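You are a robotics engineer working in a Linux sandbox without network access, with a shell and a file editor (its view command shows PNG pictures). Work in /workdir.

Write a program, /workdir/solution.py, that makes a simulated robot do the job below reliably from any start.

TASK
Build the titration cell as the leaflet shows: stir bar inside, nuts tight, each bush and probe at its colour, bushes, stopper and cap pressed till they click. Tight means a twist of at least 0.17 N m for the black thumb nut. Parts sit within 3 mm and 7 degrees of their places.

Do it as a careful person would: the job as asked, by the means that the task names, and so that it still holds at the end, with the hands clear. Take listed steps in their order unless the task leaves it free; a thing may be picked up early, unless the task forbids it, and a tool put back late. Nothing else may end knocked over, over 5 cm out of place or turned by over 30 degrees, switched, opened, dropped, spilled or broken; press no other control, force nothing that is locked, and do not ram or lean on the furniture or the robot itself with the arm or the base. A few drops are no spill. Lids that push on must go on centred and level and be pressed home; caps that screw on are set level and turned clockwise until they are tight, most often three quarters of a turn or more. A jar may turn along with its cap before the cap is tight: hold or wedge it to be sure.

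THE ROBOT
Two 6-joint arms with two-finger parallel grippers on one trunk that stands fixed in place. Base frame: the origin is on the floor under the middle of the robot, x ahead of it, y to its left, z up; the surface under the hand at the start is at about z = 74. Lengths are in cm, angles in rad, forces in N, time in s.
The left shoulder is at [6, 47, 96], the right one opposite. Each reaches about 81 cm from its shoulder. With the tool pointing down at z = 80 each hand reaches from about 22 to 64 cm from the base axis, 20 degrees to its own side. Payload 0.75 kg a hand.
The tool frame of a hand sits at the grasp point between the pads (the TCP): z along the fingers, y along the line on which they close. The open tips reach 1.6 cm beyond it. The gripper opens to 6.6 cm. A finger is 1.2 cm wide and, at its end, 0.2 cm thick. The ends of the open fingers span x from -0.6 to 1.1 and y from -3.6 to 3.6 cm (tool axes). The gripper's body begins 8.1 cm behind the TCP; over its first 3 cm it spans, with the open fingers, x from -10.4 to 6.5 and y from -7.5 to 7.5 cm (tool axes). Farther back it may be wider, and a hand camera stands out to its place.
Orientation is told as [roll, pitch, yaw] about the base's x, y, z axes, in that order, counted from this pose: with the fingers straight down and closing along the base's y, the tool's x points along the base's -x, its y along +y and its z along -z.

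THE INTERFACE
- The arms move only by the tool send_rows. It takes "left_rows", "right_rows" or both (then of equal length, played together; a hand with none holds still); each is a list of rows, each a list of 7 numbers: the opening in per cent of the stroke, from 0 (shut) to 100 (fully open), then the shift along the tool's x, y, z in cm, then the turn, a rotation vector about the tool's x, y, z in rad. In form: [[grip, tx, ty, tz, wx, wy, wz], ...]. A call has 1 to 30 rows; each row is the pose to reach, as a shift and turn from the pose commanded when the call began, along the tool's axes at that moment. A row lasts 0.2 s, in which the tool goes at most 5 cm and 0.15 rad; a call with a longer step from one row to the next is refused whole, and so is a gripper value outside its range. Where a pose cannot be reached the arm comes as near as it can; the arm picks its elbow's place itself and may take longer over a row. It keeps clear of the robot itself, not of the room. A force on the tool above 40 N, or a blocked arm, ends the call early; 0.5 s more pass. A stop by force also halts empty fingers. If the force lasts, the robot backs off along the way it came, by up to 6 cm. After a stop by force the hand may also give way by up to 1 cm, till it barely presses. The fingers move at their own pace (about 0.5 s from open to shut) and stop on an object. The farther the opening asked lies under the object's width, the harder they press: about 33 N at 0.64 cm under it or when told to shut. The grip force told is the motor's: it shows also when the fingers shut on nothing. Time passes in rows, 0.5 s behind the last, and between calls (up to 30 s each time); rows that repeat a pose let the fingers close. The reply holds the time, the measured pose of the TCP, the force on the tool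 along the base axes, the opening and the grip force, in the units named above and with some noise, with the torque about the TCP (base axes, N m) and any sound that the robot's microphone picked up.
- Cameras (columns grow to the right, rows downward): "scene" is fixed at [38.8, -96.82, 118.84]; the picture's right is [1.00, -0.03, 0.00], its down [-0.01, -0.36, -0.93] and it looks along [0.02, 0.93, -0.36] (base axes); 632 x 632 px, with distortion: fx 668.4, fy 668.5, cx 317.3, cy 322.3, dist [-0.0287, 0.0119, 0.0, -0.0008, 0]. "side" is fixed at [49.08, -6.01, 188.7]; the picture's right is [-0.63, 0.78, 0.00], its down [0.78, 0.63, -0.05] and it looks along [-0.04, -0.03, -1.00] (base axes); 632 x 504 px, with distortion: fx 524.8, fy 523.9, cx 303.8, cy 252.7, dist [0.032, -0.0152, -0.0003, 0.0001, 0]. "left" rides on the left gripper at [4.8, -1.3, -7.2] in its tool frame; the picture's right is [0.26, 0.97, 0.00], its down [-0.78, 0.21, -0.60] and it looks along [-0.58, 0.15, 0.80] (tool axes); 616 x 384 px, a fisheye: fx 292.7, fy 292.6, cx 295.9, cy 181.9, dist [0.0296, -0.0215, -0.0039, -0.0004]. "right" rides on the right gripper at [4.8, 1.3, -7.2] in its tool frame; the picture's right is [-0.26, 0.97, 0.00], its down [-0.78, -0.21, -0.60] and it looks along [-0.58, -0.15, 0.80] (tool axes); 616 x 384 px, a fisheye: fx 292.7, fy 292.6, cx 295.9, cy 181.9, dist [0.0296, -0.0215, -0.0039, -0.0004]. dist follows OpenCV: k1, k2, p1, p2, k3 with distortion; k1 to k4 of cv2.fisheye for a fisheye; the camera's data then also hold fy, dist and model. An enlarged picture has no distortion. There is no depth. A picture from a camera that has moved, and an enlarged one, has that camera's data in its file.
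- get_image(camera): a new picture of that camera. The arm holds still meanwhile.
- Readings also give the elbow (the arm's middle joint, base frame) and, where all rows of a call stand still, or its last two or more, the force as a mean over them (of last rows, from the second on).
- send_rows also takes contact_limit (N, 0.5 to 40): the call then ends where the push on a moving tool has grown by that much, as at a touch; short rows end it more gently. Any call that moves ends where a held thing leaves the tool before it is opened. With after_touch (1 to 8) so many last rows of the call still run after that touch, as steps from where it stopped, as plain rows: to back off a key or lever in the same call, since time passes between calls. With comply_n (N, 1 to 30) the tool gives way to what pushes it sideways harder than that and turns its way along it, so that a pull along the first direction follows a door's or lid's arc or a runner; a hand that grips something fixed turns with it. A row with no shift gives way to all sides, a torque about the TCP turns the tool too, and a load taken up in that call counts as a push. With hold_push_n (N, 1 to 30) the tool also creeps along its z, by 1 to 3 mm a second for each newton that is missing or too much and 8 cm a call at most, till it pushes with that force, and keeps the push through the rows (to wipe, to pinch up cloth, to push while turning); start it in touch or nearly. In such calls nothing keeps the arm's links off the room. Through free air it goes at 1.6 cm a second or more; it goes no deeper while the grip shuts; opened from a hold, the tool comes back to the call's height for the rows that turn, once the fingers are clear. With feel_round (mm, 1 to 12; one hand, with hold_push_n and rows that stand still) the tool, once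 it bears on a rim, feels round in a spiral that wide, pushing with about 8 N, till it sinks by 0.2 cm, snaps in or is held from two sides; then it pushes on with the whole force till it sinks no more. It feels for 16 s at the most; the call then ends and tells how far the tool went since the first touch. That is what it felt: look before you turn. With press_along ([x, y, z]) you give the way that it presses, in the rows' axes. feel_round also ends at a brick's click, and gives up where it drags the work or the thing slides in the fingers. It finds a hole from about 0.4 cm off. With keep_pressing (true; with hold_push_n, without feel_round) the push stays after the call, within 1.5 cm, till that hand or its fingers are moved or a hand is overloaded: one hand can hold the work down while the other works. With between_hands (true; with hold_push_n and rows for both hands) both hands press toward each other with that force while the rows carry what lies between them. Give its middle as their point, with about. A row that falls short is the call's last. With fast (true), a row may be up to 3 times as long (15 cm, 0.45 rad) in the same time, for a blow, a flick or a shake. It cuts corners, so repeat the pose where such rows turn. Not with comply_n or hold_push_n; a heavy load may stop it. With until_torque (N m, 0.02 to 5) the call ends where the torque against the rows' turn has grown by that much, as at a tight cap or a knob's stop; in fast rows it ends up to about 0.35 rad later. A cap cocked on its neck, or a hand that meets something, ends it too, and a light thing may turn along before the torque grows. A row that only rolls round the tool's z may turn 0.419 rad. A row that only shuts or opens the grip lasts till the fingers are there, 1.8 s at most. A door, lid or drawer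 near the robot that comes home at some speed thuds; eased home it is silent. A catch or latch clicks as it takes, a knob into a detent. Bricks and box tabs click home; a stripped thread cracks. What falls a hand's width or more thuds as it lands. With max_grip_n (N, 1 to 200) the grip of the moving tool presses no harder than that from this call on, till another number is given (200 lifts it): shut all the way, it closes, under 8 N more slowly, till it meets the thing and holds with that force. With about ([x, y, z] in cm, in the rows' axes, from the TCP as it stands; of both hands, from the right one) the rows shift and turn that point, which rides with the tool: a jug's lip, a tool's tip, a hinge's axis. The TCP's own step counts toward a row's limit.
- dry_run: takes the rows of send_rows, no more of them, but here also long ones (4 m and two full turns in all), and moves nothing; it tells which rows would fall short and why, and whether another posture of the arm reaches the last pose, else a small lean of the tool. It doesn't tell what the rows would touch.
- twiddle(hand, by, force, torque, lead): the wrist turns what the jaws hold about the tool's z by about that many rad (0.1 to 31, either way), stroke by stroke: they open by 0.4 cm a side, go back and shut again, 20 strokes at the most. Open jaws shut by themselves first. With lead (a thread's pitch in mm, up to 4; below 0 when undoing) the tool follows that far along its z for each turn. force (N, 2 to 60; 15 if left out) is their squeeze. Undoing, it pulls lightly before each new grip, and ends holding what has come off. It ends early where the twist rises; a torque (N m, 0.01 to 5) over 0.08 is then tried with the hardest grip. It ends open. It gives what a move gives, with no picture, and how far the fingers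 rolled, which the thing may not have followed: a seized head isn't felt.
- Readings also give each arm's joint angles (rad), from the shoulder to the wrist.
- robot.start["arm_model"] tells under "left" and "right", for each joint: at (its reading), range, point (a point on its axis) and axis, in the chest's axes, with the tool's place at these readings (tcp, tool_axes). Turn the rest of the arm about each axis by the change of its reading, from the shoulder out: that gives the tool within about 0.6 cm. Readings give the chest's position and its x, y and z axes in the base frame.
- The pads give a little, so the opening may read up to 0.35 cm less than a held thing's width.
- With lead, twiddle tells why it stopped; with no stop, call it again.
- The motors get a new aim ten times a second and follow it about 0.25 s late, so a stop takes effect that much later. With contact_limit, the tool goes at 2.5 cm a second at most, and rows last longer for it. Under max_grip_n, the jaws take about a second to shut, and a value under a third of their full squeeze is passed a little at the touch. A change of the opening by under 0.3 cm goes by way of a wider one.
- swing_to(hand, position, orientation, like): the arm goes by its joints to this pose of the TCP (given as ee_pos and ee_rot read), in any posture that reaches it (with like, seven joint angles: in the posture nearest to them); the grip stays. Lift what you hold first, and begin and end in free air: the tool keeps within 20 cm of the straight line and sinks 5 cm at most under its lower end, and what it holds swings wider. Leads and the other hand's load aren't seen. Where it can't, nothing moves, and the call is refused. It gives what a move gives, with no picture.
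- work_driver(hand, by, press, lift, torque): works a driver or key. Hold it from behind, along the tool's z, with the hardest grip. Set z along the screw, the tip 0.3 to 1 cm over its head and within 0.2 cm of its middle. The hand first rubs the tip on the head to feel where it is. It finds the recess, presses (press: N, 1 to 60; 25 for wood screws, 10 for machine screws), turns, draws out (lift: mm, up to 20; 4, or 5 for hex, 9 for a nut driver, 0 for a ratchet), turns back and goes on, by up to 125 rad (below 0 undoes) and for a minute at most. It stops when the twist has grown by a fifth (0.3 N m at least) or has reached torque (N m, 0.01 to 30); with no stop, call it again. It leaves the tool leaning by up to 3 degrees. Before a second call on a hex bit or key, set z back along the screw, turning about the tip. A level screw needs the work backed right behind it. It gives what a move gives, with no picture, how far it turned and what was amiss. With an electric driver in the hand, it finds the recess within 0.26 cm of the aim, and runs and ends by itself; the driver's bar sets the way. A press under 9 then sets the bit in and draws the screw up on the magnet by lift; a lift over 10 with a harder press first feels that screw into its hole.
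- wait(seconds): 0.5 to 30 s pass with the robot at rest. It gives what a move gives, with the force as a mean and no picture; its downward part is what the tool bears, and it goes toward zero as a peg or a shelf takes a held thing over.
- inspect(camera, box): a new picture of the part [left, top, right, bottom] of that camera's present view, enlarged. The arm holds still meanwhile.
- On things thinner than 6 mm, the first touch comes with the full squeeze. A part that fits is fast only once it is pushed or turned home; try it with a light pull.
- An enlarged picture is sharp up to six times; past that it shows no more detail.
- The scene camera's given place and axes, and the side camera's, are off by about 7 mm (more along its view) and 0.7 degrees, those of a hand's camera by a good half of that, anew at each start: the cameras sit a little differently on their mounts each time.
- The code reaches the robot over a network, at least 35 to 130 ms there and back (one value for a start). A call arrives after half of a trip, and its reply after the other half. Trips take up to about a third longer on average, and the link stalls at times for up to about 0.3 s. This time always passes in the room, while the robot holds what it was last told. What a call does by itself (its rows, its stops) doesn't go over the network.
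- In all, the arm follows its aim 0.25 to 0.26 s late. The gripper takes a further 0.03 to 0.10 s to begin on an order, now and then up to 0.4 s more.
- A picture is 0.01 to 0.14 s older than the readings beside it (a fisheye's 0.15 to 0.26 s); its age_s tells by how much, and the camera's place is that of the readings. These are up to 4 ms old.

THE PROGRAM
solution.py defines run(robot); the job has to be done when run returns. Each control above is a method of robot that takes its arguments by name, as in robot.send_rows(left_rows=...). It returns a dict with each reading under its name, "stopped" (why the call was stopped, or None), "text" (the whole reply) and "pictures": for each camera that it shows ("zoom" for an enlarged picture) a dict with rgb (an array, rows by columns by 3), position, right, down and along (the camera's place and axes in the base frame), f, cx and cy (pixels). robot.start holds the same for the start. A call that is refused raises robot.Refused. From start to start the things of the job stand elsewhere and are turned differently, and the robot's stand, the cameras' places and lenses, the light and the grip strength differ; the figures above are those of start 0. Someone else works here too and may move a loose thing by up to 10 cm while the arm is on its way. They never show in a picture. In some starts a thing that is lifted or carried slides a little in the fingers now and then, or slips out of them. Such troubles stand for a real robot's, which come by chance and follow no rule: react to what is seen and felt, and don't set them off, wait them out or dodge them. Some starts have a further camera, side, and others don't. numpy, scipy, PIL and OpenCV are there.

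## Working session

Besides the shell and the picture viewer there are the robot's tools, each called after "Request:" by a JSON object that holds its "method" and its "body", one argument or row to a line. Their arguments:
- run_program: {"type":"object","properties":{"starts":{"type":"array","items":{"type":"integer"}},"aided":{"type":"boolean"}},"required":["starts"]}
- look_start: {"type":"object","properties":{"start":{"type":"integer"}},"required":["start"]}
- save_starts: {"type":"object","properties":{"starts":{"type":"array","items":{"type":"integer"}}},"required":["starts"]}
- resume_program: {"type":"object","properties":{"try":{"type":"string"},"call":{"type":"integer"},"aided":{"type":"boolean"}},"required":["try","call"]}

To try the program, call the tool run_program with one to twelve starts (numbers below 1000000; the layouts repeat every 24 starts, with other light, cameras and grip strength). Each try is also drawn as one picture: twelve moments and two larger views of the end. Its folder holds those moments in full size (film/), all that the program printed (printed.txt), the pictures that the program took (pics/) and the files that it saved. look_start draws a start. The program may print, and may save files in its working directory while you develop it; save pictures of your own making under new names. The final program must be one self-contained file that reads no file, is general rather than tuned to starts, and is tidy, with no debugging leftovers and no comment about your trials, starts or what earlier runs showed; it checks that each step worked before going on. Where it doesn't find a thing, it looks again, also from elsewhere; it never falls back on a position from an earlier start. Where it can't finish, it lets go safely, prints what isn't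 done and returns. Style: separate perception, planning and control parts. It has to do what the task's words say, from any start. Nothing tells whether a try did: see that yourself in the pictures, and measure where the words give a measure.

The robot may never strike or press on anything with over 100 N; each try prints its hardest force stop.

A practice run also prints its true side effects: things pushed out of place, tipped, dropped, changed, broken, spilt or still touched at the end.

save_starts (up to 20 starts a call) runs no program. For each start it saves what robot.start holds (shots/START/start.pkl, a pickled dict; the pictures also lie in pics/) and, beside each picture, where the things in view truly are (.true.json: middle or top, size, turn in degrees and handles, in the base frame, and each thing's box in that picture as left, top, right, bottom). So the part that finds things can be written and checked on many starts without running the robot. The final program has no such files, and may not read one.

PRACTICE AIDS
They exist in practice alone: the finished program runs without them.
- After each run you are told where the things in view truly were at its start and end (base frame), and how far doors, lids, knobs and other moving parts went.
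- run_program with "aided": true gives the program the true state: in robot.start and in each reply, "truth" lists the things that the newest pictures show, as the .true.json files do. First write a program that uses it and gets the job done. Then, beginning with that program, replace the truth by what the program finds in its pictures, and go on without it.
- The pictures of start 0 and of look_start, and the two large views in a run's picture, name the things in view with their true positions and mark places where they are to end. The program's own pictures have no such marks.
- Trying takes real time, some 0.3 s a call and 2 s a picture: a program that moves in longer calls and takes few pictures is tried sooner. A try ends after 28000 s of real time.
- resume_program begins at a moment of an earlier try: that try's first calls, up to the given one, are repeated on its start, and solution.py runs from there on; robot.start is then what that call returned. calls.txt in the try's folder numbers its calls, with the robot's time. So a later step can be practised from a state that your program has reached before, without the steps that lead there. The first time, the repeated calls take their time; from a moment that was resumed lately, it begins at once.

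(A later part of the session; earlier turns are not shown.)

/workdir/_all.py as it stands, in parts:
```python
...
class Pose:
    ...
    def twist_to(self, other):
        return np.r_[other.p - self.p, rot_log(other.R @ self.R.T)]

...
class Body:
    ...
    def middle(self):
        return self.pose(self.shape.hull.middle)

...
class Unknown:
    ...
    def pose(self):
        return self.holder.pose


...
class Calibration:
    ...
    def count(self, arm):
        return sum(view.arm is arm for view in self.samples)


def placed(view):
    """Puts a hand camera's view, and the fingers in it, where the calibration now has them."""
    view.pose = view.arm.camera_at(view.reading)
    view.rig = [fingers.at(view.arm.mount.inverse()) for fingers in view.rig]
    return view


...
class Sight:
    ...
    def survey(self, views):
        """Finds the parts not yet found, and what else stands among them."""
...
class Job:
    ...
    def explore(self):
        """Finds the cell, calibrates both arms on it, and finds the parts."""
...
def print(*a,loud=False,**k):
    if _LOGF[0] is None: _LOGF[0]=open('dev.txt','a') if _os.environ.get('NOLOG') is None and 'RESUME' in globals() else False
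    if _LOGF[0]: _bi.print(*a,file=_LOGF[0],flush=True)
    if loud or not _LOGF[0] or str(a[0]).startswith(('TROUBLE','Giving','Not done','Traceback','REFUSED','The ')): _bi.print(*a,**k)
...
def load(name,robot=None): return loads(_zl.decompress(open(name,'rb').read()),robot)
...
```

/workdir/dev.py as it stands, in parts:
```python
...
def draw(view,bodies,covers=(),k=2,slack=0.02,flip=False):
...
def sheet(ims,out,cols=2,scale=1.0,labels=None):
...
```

```bash
cd /workdir; cat runs/031_start18/dev.txt | cut -c1-220 | head -40; echo; cat runs/031_start22/dev.txt | cut -c1-260 | head -70; python3 lg.py 031_start16 | cut -c1-1500
```

```text
cell 0.93 [42.65 -9.93 74.  ]
[59] t=131 cpu=25 survey
  matches []
  found green bush None
  matches []
  found green bush None
  matches []
  found green bush None
  matches []
  found green bush None
  matches [(0.58, np.float64(0.38), array([ 57.1, -30.5,  75. ])), (0.59, np.float64(0.38), array([ 56.2, -31.3,  74.3]))]
  found green bush (array([ 56.21, -31.29,  75.1 ]), 3.14)
  matches []
  found stopper None
  matches []
  found stopper None
  matches []
  found stopper None
  matches []
  found stopper None
  matches []
  found stopper None
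TROUBLE the stopper is nowhere to be seen
cell 0.92 [ 42.55 -10.04  74.  ]
[221] t=379 cpu=57 survey
  matches []
  found stopper None
  matches []
  found stopper None
  matches []
  found stopper None
  matches []
  found stopper None
  matches []
  found stopper None
TROUBLE the stopper is nowhere to be seen
Giving up: the stopper is nowhere to be seen
Not done: the stir bar is not in place
Not done: the lid is not in place
Not done: the left thumb nut is not in place

cell 0.53 [47.21  1.31 74.  ]
[57] t=115 cpu=25 survey
TROUBLE there is no way to bring the stir bar to its place
  matches [(0.56, np.float64(0.42), array([ 62.7, -31.3,  74.5])), (0.67, np.float64(0.73), array([ 50.6, -29.9,  81.3])), (0.68, np.float64(0.56), array([ 48.9, -24.8,  81.3]))]
  found stir bar (array([ 50.59, -29.87,  81.28]), 1.57)
leg stir bar [('right', 20, np.float64(6.4))]
  spot#1 stir bar 0.57
   grip 0.01 [-0.071 -0.102  0.021  0.008 -0.008  0.001]
TROUBLE the fingers missed the stir bar
  matches [(0.58, np.float64(0.51), array([ 61.6, -29.2,  74.5])), (0.56, np.float64(0.45), array([ 63. , -19.5,  74.5])), (0.54, np.float64(0.63), array([ 47.4, -20.8,  81.3])), (0.62, np.float64(0.62), array([ 50.6, -30.5,  81.3])), (0.61, np.float64(0.59), 
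  found stir bar (array([ 50.62, -30.49,  81.28]), 1.57)
leg stir bar [('right', 48, np.float64(6.2))]
  spot#2 stir bar 0.53
TROUBLE the stir bar is not where it was
  matches [(0.54, np.float64(0.52), array([ 61.6, -29.4,  74.5])), (0.68, np.float64(0.4), array([ 65.3, -19.1,  74.5])), (0.48, np.float64(0.63), array([ 47.4, -20.9,  81.3])), (0.56, np.float64(0.62), array([ 50.6, -30.5,  81.3])), (0.71, np.float64(0.58), a
  found stir bar (array([ 48.66, -24.8 ,  81.28]), 1.57)
leg stir bar [('right', 20, np.float64(12.5))]
  spot#3 stir bar 0.5
TROUBLE the stir bar is not where it was
  matches [(0.64, np.float64(0.65), array([ 49. , -25.8,  81.3])), (0.61, np.float64(0.64), array([ 50.5, -30.3,  81.3])), (0.63, np.float64(0.62), array([ 47.5, -21.2,  81.3]))]
  found stir bar (array([ 49.  , -25.78,  81.28]), 1.57)
leg stir bar [('right', 20, np.float64(3.3)), ('left', 28, np.float64(5.4))]
  spot#4 stir bar 0.45
TROUBLE the stir bar is not where it was
  matches [(0.87, np.float64(0.53), array([ 65.6, -31. ,  74.5])), (0.57, np.float64(0.65), array([ 51.8, -18.5,  81.3])), (0.52, np.float64(0.64), array([ 50.6, -30.4,  81.3])), (0.6, np.float64(0.63), array([ 48.7, -24.9,  81.3])), (0.67, np.float64(0.63), a
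  found stir bar (array([ 47.5 , -21.22,  81.28]), 1.57)
leg stir bar [('right', 20, np.float64(6.0)), ('left', 28, np.float64(5.4))]
  spot#5 stir bar 0.52
TROUBLE the stir bar is not where it was
  matches [(0.63, np.float64(0.71), array([ 48.8, -25.1,  81.3])), (0.59, np.float64(0.67), array([ 50.5, -30.3,  81.3])), (0.57, np.float64(0.62), array([ 33.1, -16.2,  76.7]))]
  found stir bar (array([ 48.8 , -25.14,  81.28]), 1.57)
leg stir bar [('right', 20, np.float64(12.4))]
  spot#6 stir bar 0.38
TROUBLE the stir bar is not where it was
  matches [(0.65, np.float64(0.51), array([ 62.9, -30.8,  74.5])), (0.57, np.float64(0.64), array([ 50.6, -30.4,  81.3])), (0.6, np.float64(0.62), array([ 47.2, -20.4,  81.3])), (0.55, np.float64(0.57), array([ 51.1, -18.4,  81.3]))]
  found stir bar (array([ 47.23, -20.43,  81.28]), 1.57)
leg stir bar [('right', 48, np.float64(5.6)), ('left', 28, np.float64(5.9))]
  spot#7 stir bar 0.48
TROUBLE the stir bar is not where it was
  matches [(0.52, np.float64(0.6), array([ 63.8, -29.7,  74.5])), (0.56, np.float64(0.64), array([ 50.6, -30.5,  81.3])), (0.52, np.float64(0.59), array([ 47.3, -20.6,  81.3])), (0.5, np.float64(0.66), array([ 33. , -16.2,  76.7]))]
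  found stir bar (array([ 47.29, -20.63,  81.28]), 1.57)
leg stir bar [('right', 20, np.float64(9.0)), ('left', 28, np.float64(5.4))]
  spot#8 stir bar 0.47
TROUBLE the stir bar is not where it was
  matches [(0.8, np.float64(0.61), array([ 63.9, -30.4,  74.5])), (0.55, np.float64(0.66), array([ 50.6, -30.5,  81.3])), (0.6, np.float64(0.66), array([ 33.1, -16.2,  76.7]))]
  found stir bar (array([ 63.93, -30.4 ,  74.48]), 1.57)
TROUBLE there is no way to bring the stir bar to its place
Giving up: there is no way to bring the stir bar to its place
Not done: the stir bar is not in place
Not done: the lid is not in place
Not done: the left thumb nut is not in place
Not done: the right thumb nut is not in place
Not done: the blue bush is not in place
Not done: the orange bush is not in place
Not done: the green bush is not in place
Not done: the red bush is not in place
Not done: the yellow bush is not in place
Not done: the stopper is not in place
Not done: the blue probe is not in place
Not done: the yellow probe is not in place
Not done: the green probe is not in place
Not done: the red probe is not in place
Not done: the orange probe is not in place
Not done: the cap is not in place
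end 202 t=382 00:27:47
## 031_start16
cell 0.82 [ 53.23 -10.44 74. ] [59] | sb R35 found stir bar (array([ 53.96, -10.08, 78.33]), 1.57) [95] | l L54 R! R! [128] | ltn L48 R! R! at z0.61 T0 [156] | rtn R35 at z0.61 T0 [194] height 0.6 height 0.62 friction right [0.1 0.02 0. 0.06 0.08 0.08] tw 7@-49 15@-54 28@-59 16@-64 21@-66 21@-66 85.7 tw 28@-69 31@-69 14@-69 15@-70 32@-70 31@-71 85.7 [408] height 0.02 friction right [0. 0. 0. 0.01 0. 0. ] tw 19@-132 16@-139 20@-145 16@-148 20@-150 22@-156 85.8 tw 15@-158 23@-159 21@-165 20@-172 20@-178 22@176 85.8 tw 14@175 24@172 22@166 25@159 28@153 30@146 85.8 tw 19@146 26@142 25@136 25@130 20@124 31@117 85.8 tw 15@117 31@114 85.8 [476] | ob L54 STOP 484 send_rows stopped in row 4 (left hand): F 43 N (the readings !! stopped in row 4 (left hand): F 43 N  | ob L42+R28 R! R! R! | ob R28 S [534] | bb R42 S [572] | gb R20 S [600] | yb L20+R28 | yb R28 S [657] | rb R20 S [681] | s R20 S [705] | op R28 [736] | bp R35 [765] | gp R28 [800] | yp R28 [830] | rp R28 [859] | c R42 snap, pop@879 S pop@882 at z0.11 T-1 at z0.00 T-1 S pop@907 at z-0.00 T-1 S pop@915 S [923] end 926 t=1698 00:27:45
```

View /workdir/runs/031_start18/pics/000_scene.png

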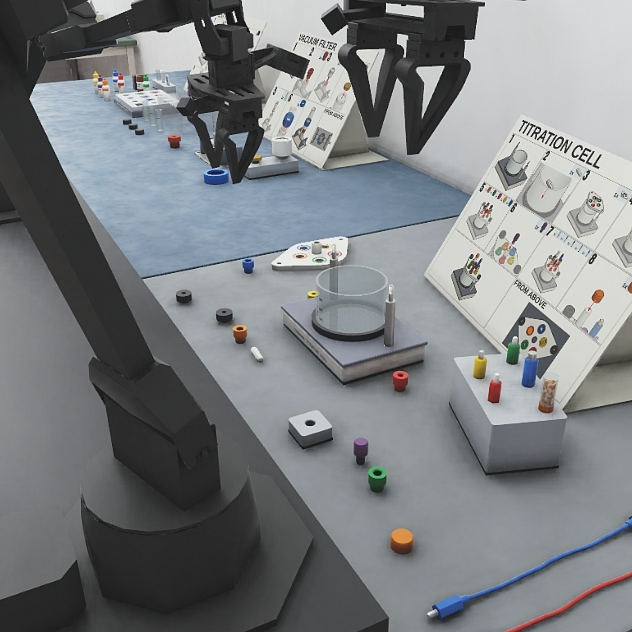

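```bash
cd /workdir; export OMP_NUM_THREADS=1; cat t41.py; cat > t56.py <<'E'
from dev import *
job=load(f'runs/{sys.argv[1]}/explore.bin');views=[placed(v) for v in job.views]
job.sight.survey(views)
for b in [*job.world.parts,*job.world.fixtures]: print(b.name,None if b.pose is None else b.middle.round(1))
for a in job.arms: print(a.side,job.sight.calibration.count(a),a.offsets.round(3),a.told_mount.twist_to(a.mount).round(3))
print(job.world.cell.pose.p)
sel=eval(sys.argv[2])
sheet([draw(views[k],job.world.bodies,job.world.bodies,1,flip=True) for k in sel],'v/a.png',2,labels=sel)
E
python3 t56.py 031_start18 '[9,10,14,15,16,17]'
```

```text
from dev import *
import time
for f in sys.argv[1:]:
    job=load(f);t=time.time()
    job.sight.survey([placed(v) for v in job.views])
    print(f,round(time.time()-t),[p.name for p in job.world.parts if p.pose is None],[b.name for b in job.world.fixtures],flush=True)
stir bar [ 58.7 -29.6  74.5]
lid [52.3 19.5 75.5]
left thumb nut [29.   4.8 74.7]
right thumb nut [25.7 13.9 74.8]
blue bush [39.2 19.6 75.1]
orange bush [ 27.3 -46.9  75.1]
green bush [ 56.2 -31.3  75.1]
red bush [ 42.2 -23.5  75.1]
yellow bush [43.2  2.8 75.1]
stopper None
blue probe [ 50.  -38.1  79.8]
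yellow probe [ 45.9 -34.   79.4]
green probe [ 27.4 -39.7  79.4]
red probe [ 44.4 -38.8  79.6]
orange probe [ 48.3 -42.8  81.3]
cap [28.6 -1.3 74.7]
rack [ 38.9 -37.2  77.4]
block [ 27.5 -27.1  75.1]
left 16 [-0.02  0.   -0.    0.05  0.01 -0.05] [-0.03 -0.25 -0.23 -0.01  0.01 -0.  ]
right 16 [ 0.01 -0.    0.   -0.02  0.02  0.06] [ 0.43  0.16 -0.17  0.    0.   -0.  ]
[ 42.58 -10.06  74.  ]
```

View /workdir/v/a.png

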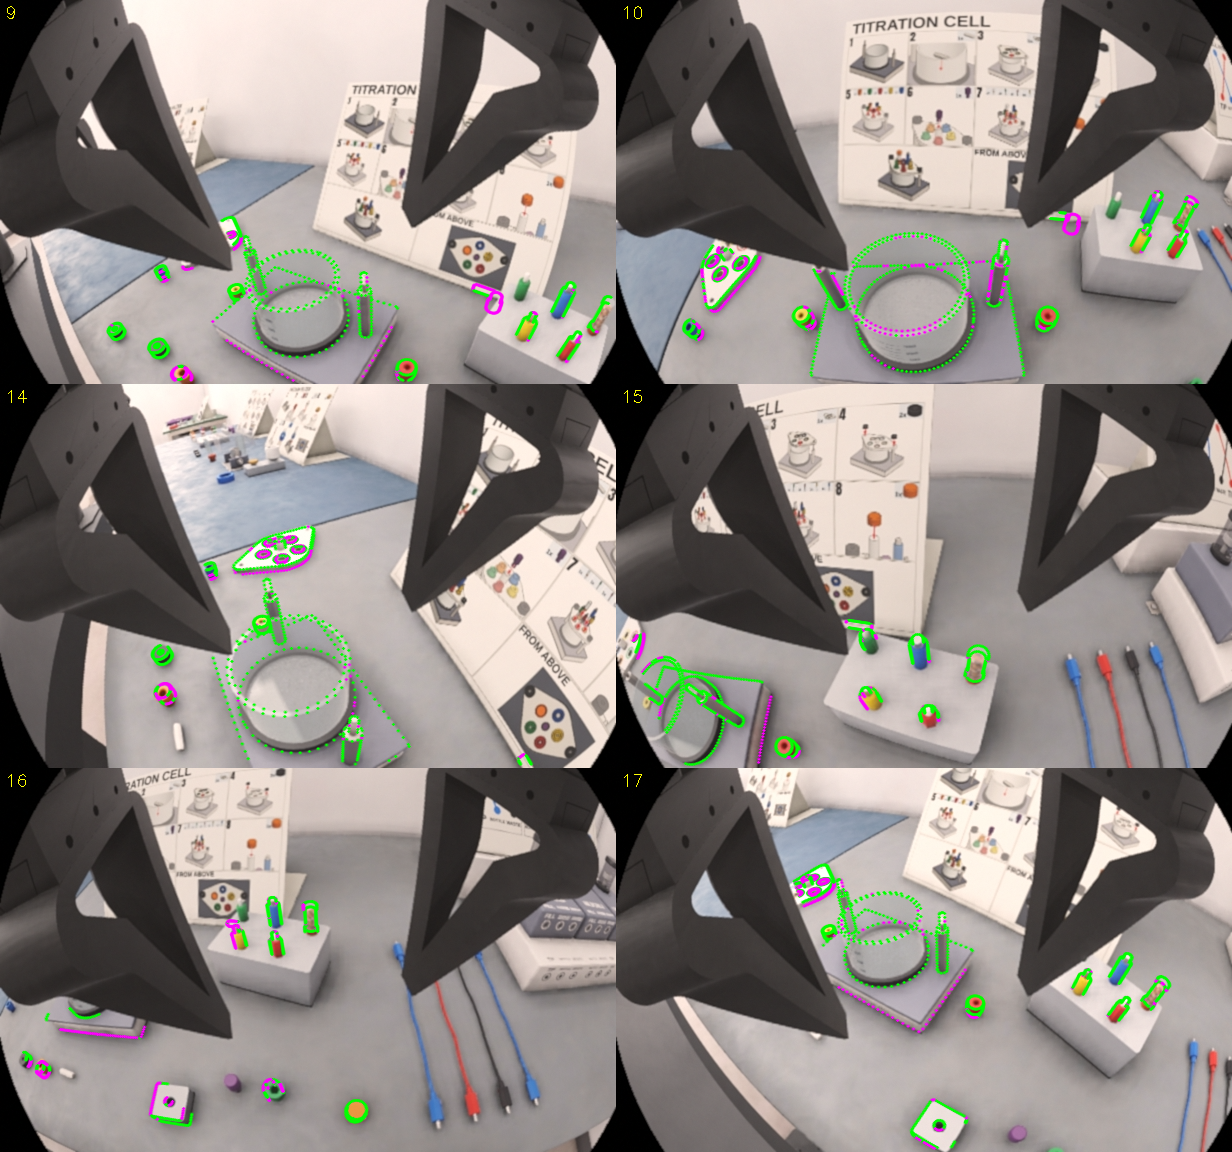

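```bash
cd /workdir; export OMP_NUM_THREADS=1; python3 t56.py 031_start22 '[0,6,7,8,15,16]'
```

```text
stir bar [ 62.2 -17.5  74.5]
lid [56.6 31.  75.5]
left thumb nut [35.4 24.  74.8]
right thumb nut [31.3 30.1 74.7]
blue bush [30.1 18.1 75.1]
orange bush [32.9  7.3 75.1]
green bush [ 41.1 -19.6  75.1]
red bush [ 42.2 -13.2  75.1]
yellow bush [42.6 24.8 75.1]
stopper [ 31.2 -10.6  75.5]
blue probe [ 55.1 -23.5  79.8]
yellow probe [ 49.5 -22.8  79.4]
green probe [ 53.5 -18.8  79.4]
red probe [ 51.1 -27.5  79.6]
orange probe [ 56.7 -28.3  81.3]
cap [ 40.4 -28.8  74.6]
rack [ 52.7 -24.4  77.4]
block [ 32.7 -16.8  75.1]
left 8 [ 0.01 -0.01  0.01 -0.02  0.01 -0.01] [-0.25  0.33 -0.47 -0.01 -0.01  0.01]
right 8 [-0.01 -0.    0.    0.04  0.01  0.03] [-0.21 -0.09  0.08 -0.01  0.   -0.  ]
[47.69  0.13 74.  ]
```

View /workdir/v/a.png

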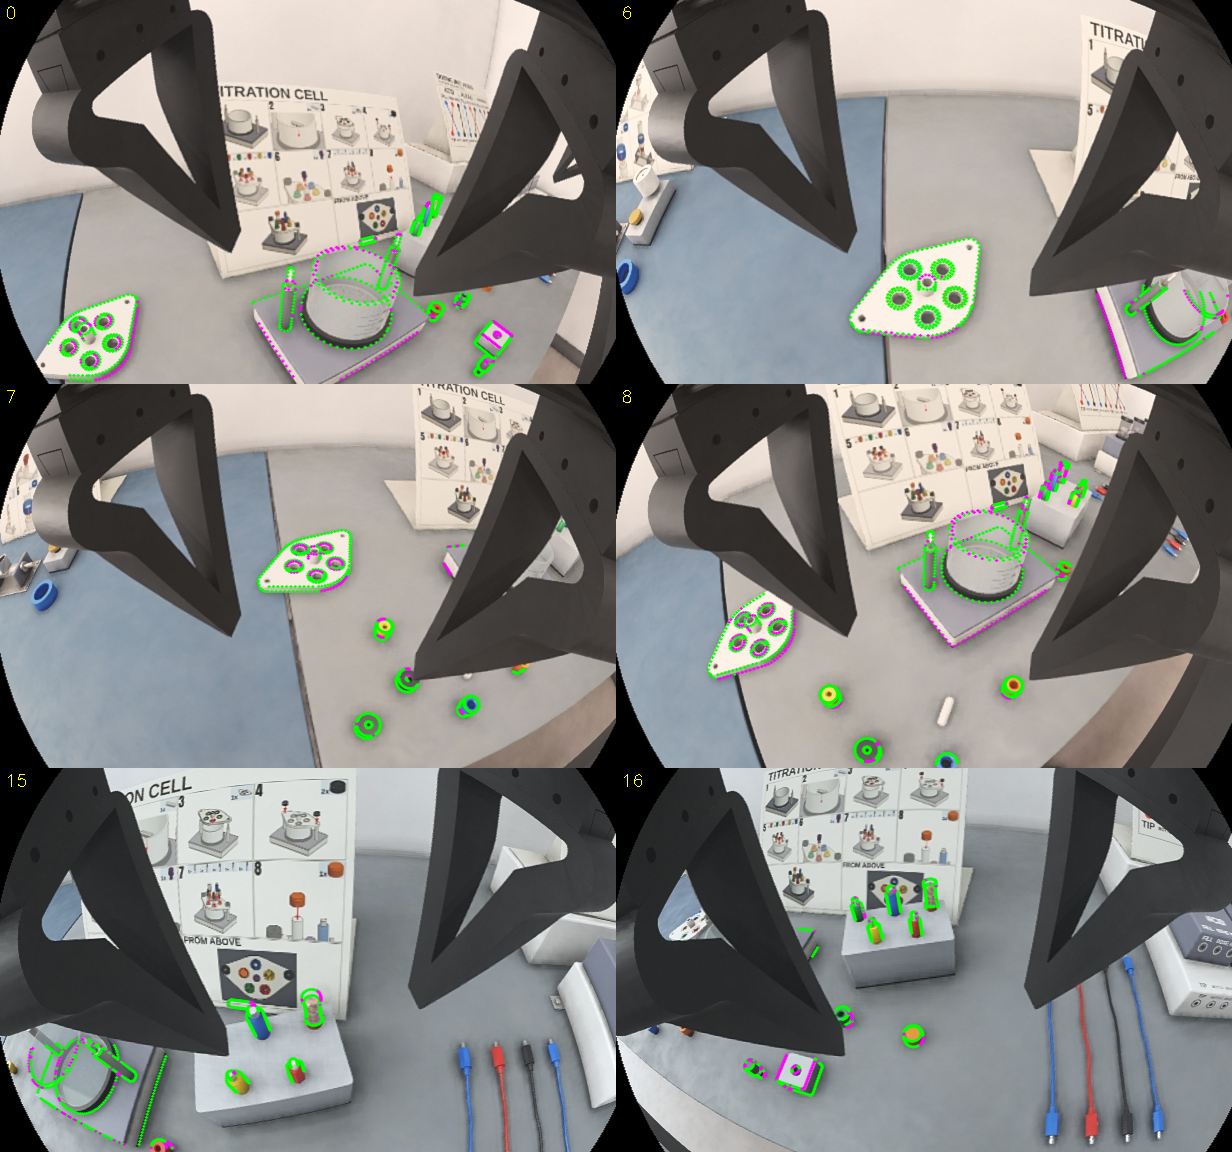

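```bash
cd /workdir; export OMP_NUM_THREADS=1; cat tab.py; ls runs/*/explore.bin | wc -l; ls runs/*/explore.bin | tr '\n' ' ' | sed 's/runs\///g; s/\/explore.bin//g'; echo; ls runs/*/find_*.bin | wc -l; grep -h "spot#" runs/02[5-9]*/dev.txt runs/03*/dev.txt | sed -E 's/.*spot#[0-9]+ //' | python3 -c "
import sys,collections
d=collections.defaultdict(list)
for l in sys.stdin:
    *n,v=l.split();d[n[-1] if n[-1]!='probe' else ' '.join(n)].append(float(v))
for k,v in d.items(): print(k,len(v),sorted(v)[:22])
"
```

```text
import pickle,json,numpy as np,glob
short={'long stir bar':'bar','cell lid':'lid','blue electrode':'Pb','yellow temperature probe':'Py','red dosing tip':'Pr','green gas frit':'Pg','orange drying tube':'Po','black thumb nut':'nut','blue port bush':'Bb','yellow port bush':'By','red port bush':'Br','green port bush':'Bg','orange port bush':'Bo','orange drying tube cap':'cap','purple stopper':'stop'}
def truth(i):
    T={}
    for f in glob.glob(f'shots/{i}/pics/*.true.json'):
        for t in json.load(open(f))['things']:
            T[(t['name'],tuple(t['centre']))]=t
    return list(T.values())
if __name__=='__main__':
  for i in range(24):
    s=pickle.load(open(f'shots/{i}/start.pkl','rb'))
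    am=s['arm_model']
    L=np.array(am['left']['point'][1])+s['chest position'];R=np.array(am['right']['point'][1])+s['chest position']
    T=truth(i)
    print(i,'L',L,'R',R,'n',len(T),'z',T[0]['foot_top_z'][0], s['left_ee_pos'],s['right_ee_pos'], list(s['pictures']))
    print('   ',' '.join(f"{short.get(t['name'],t['name'])}({t['centre'][0]:.0f},{t['centre'][1]:.0f}|{np.hypot(*(np.array(t['centre'])-L)[:2]):.0f},{np.hypot(*(np.array(t['centre'])-R)[:2]):.0f})" for t in sorted(T,key=lambda t:short.get(t['name'],''))))
66
009_start0 009_start1 009_start15 009_start18 009_start2 009_start22 021_start24 021_start27 022_start0 022_start3 023_start0 023_start3 024_start1 024_start15 024_start6 024_start9 025_start1 025_start10 025_start11 025_start12 025_start15 025_start6 025_start7 025_start8 026_start1 026_start10 026_start12 026_start13 026_start14 026_start15 026_start6 026_start7 027_start1 027_start10 027_start12 027_start13 027_start14 027_start15 027_start6 027_start7 028_start13 028_start15 028_start6 028_start7 029_start1 029_start11 029_start12 029_start8 030_start0 030_start16 030_start17 030_start19 030_start2 030_start3 030_start4 030_start5 031_start1 031_start15 031_start16 031_start18 031_start20 031_start21 031_start22 031_start23 031_start4 031_start5 
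184
bar 56 [0.0, 0.0, 0.0, 0.0, 0.38, 0.45, 0.47, 0.48, 0.5, 0.52, 0.53, 0.57, 0.78, 0.78, 0.78, 0.78, 0.78, 0.8, 0.8, 0.8, 0.8, 0.8]
lid 44 [0.0, 0.11, 0.97, 0.97, 0.98, 0.98, 0.98, 0.98, 0.98, 0.98, 0.98, 0.98, 0.99, 0.99, 0.99, 0.99, 0.99, 0.99, 0.99, 0.99, 0.99, 0.99]
nut 90 [0.0, 0.0, 0.0, 0.0, 0.0, 0.0, 0.77, 0.78, 0.79, 0.79, 0.79, 0.8, 0.8, 0.81, 0.81, 0.81, 0.82, 0.82, 0.82, 0.83, 0.83, 0.83]
bush 157 [0.0, 0.78, 0.81, 0.83, 0.84, 0.84, 0.84, 0.84, 0.84, 0.84, 0.85, 0.85, 0.85, 0.85, 0.85, 0.86, 0.86, 0.86, 0.86, 0.86, 0.86, 0.86]
stopper 26 [0.88, 0.9, 0.92, 0.93, 0.95, 0.95, 0.96, 0.96, 0.96, 0.97, 0.97, 0.97, 0.97, 0.98, 0.98, 0.98, 0.98, 0.99, 0.99, 0.99, 0.99, 0.99]
orange probe 30 [0.86, 0.89, 0.9, 0.91, 0.91, 0.91, 0.92, 0.92, 0.92, 0.92, 0.92, 0.92, 0.92, 0.92, 0.93, 0.93, 0.94, 0.94, 0.94, 0.97, 0.97, 0.97]
blue probe 26 [0.86, 0.88, 0.88, 0.88, 0.88, 0.89, 0.89, 0.89, 0.91, 0.91, 0.92, 0.93, 0.95, 0.95, 0.95, 0.96, 0.97, 0.97, 0.97, 0.97, 0.99, 0.99]
green probe 26 [0.74, 0.92, 0.95, 0.97, 0.97, 0.97, 0.97, 0.98, 0.98, 0.98, 0.98, 1.0, 1.0, 1.0, 1.0, 1.0, 1.0, 1.0, 1.0, 1.0, 1.0, 1.0]
yellow probe 26 [0.92, 0.98, 1.0, 1.0, 1.0, 1.0, 1.0, 1.0, 1.0, 1.0, 1.0, 1.0, 1.0, 1.0, 1.0, 1.0, 1.0, 1.0, 1.0, 1.0, 1.0, 1.0]
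red probe 38 [0.81, 0.83, 0.83, 0.83, 0.87, 0.9, 0.92, 0.94, 0.94, 0.94, 0.94, 0.94, 0.95, 0.95, 0.97, 0.97, 0.97, 0.97, 0.98, 0.98, 0.98, 0.98]
cap 34 [0.0, 0.0, 0.91, 0.92, 0.92, 0.92, 0.92, 0.93, 0.93, 0.93, 0.93, 0.94, 0.94, 0.94, 0.94, 0.95, 0.95, 0.95, 0.96, 0.97, 0.97, 0.98]
```

```bash
cd /workdir; ls; wc -l src/*; ls runs | tail -20
```

```text
_all.py
a.log
an1.py
an2.py
an3.py
an4.py
bak
bundle.py
camu.py
cat.py
cells.pkl
cells0.pkl
cells1.pkl
dev.py
e1.py
e2.py
ed.py
hook.py
klib.py
lg.py
meas.py
mk.py
mont.py
mounts.pkl
old
pics
runs
shots
solution.py
src
start0
t1.py
t10.py
t11.py
t12.py
t13.py
t14.py
t15.py
t16.py
t17.py
t18.py
t19.py
t2.py
t20.py
t21.py
t22.py
t23.pkl
t23.py
t24.py
t25.py
t26.py
t27.py
t28.py
t29.py
t3.pkl
t3.py
t30.py
t31.py
t32.py
t33.py
t34.py
t35.py
t36.py
t37.py
t38.py
t39.py
t4.py
t40.out
t40.py
t41.py
t42.py
t43.py
t44.py
t45.py
t46.py
t47.py
t48.py
t49.py
t4_0.pkl
t4_1.pkl
t4_2.pkl
t4_5.pkl
t5.py
t50.py
t51.py
t52.py
t53.py
t54.py
t55.py
t56.py
t6.py
t7.py
t8.py
t9.py
tab.py
top.log
v
x
xlib.py
   344 src/a_geometry.py
   266 src/b_things.py
    99 src/c_linkage.py
   330 src/d_vision.py
   460 src/e_perception.py
   335 src/f_planning.py
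   219 src/g_control.py
   419 src/h_job.py
  2472 total
029_start12
029_start8
030_start0
030_start16
030_start17
030_start19
030_start2
030_start3
030_start4
030_start5
031_start1
031_start15
031_start16
031_start18
031_start20
031_start21
031_start22
031_start23
031_start4
031_start5
```

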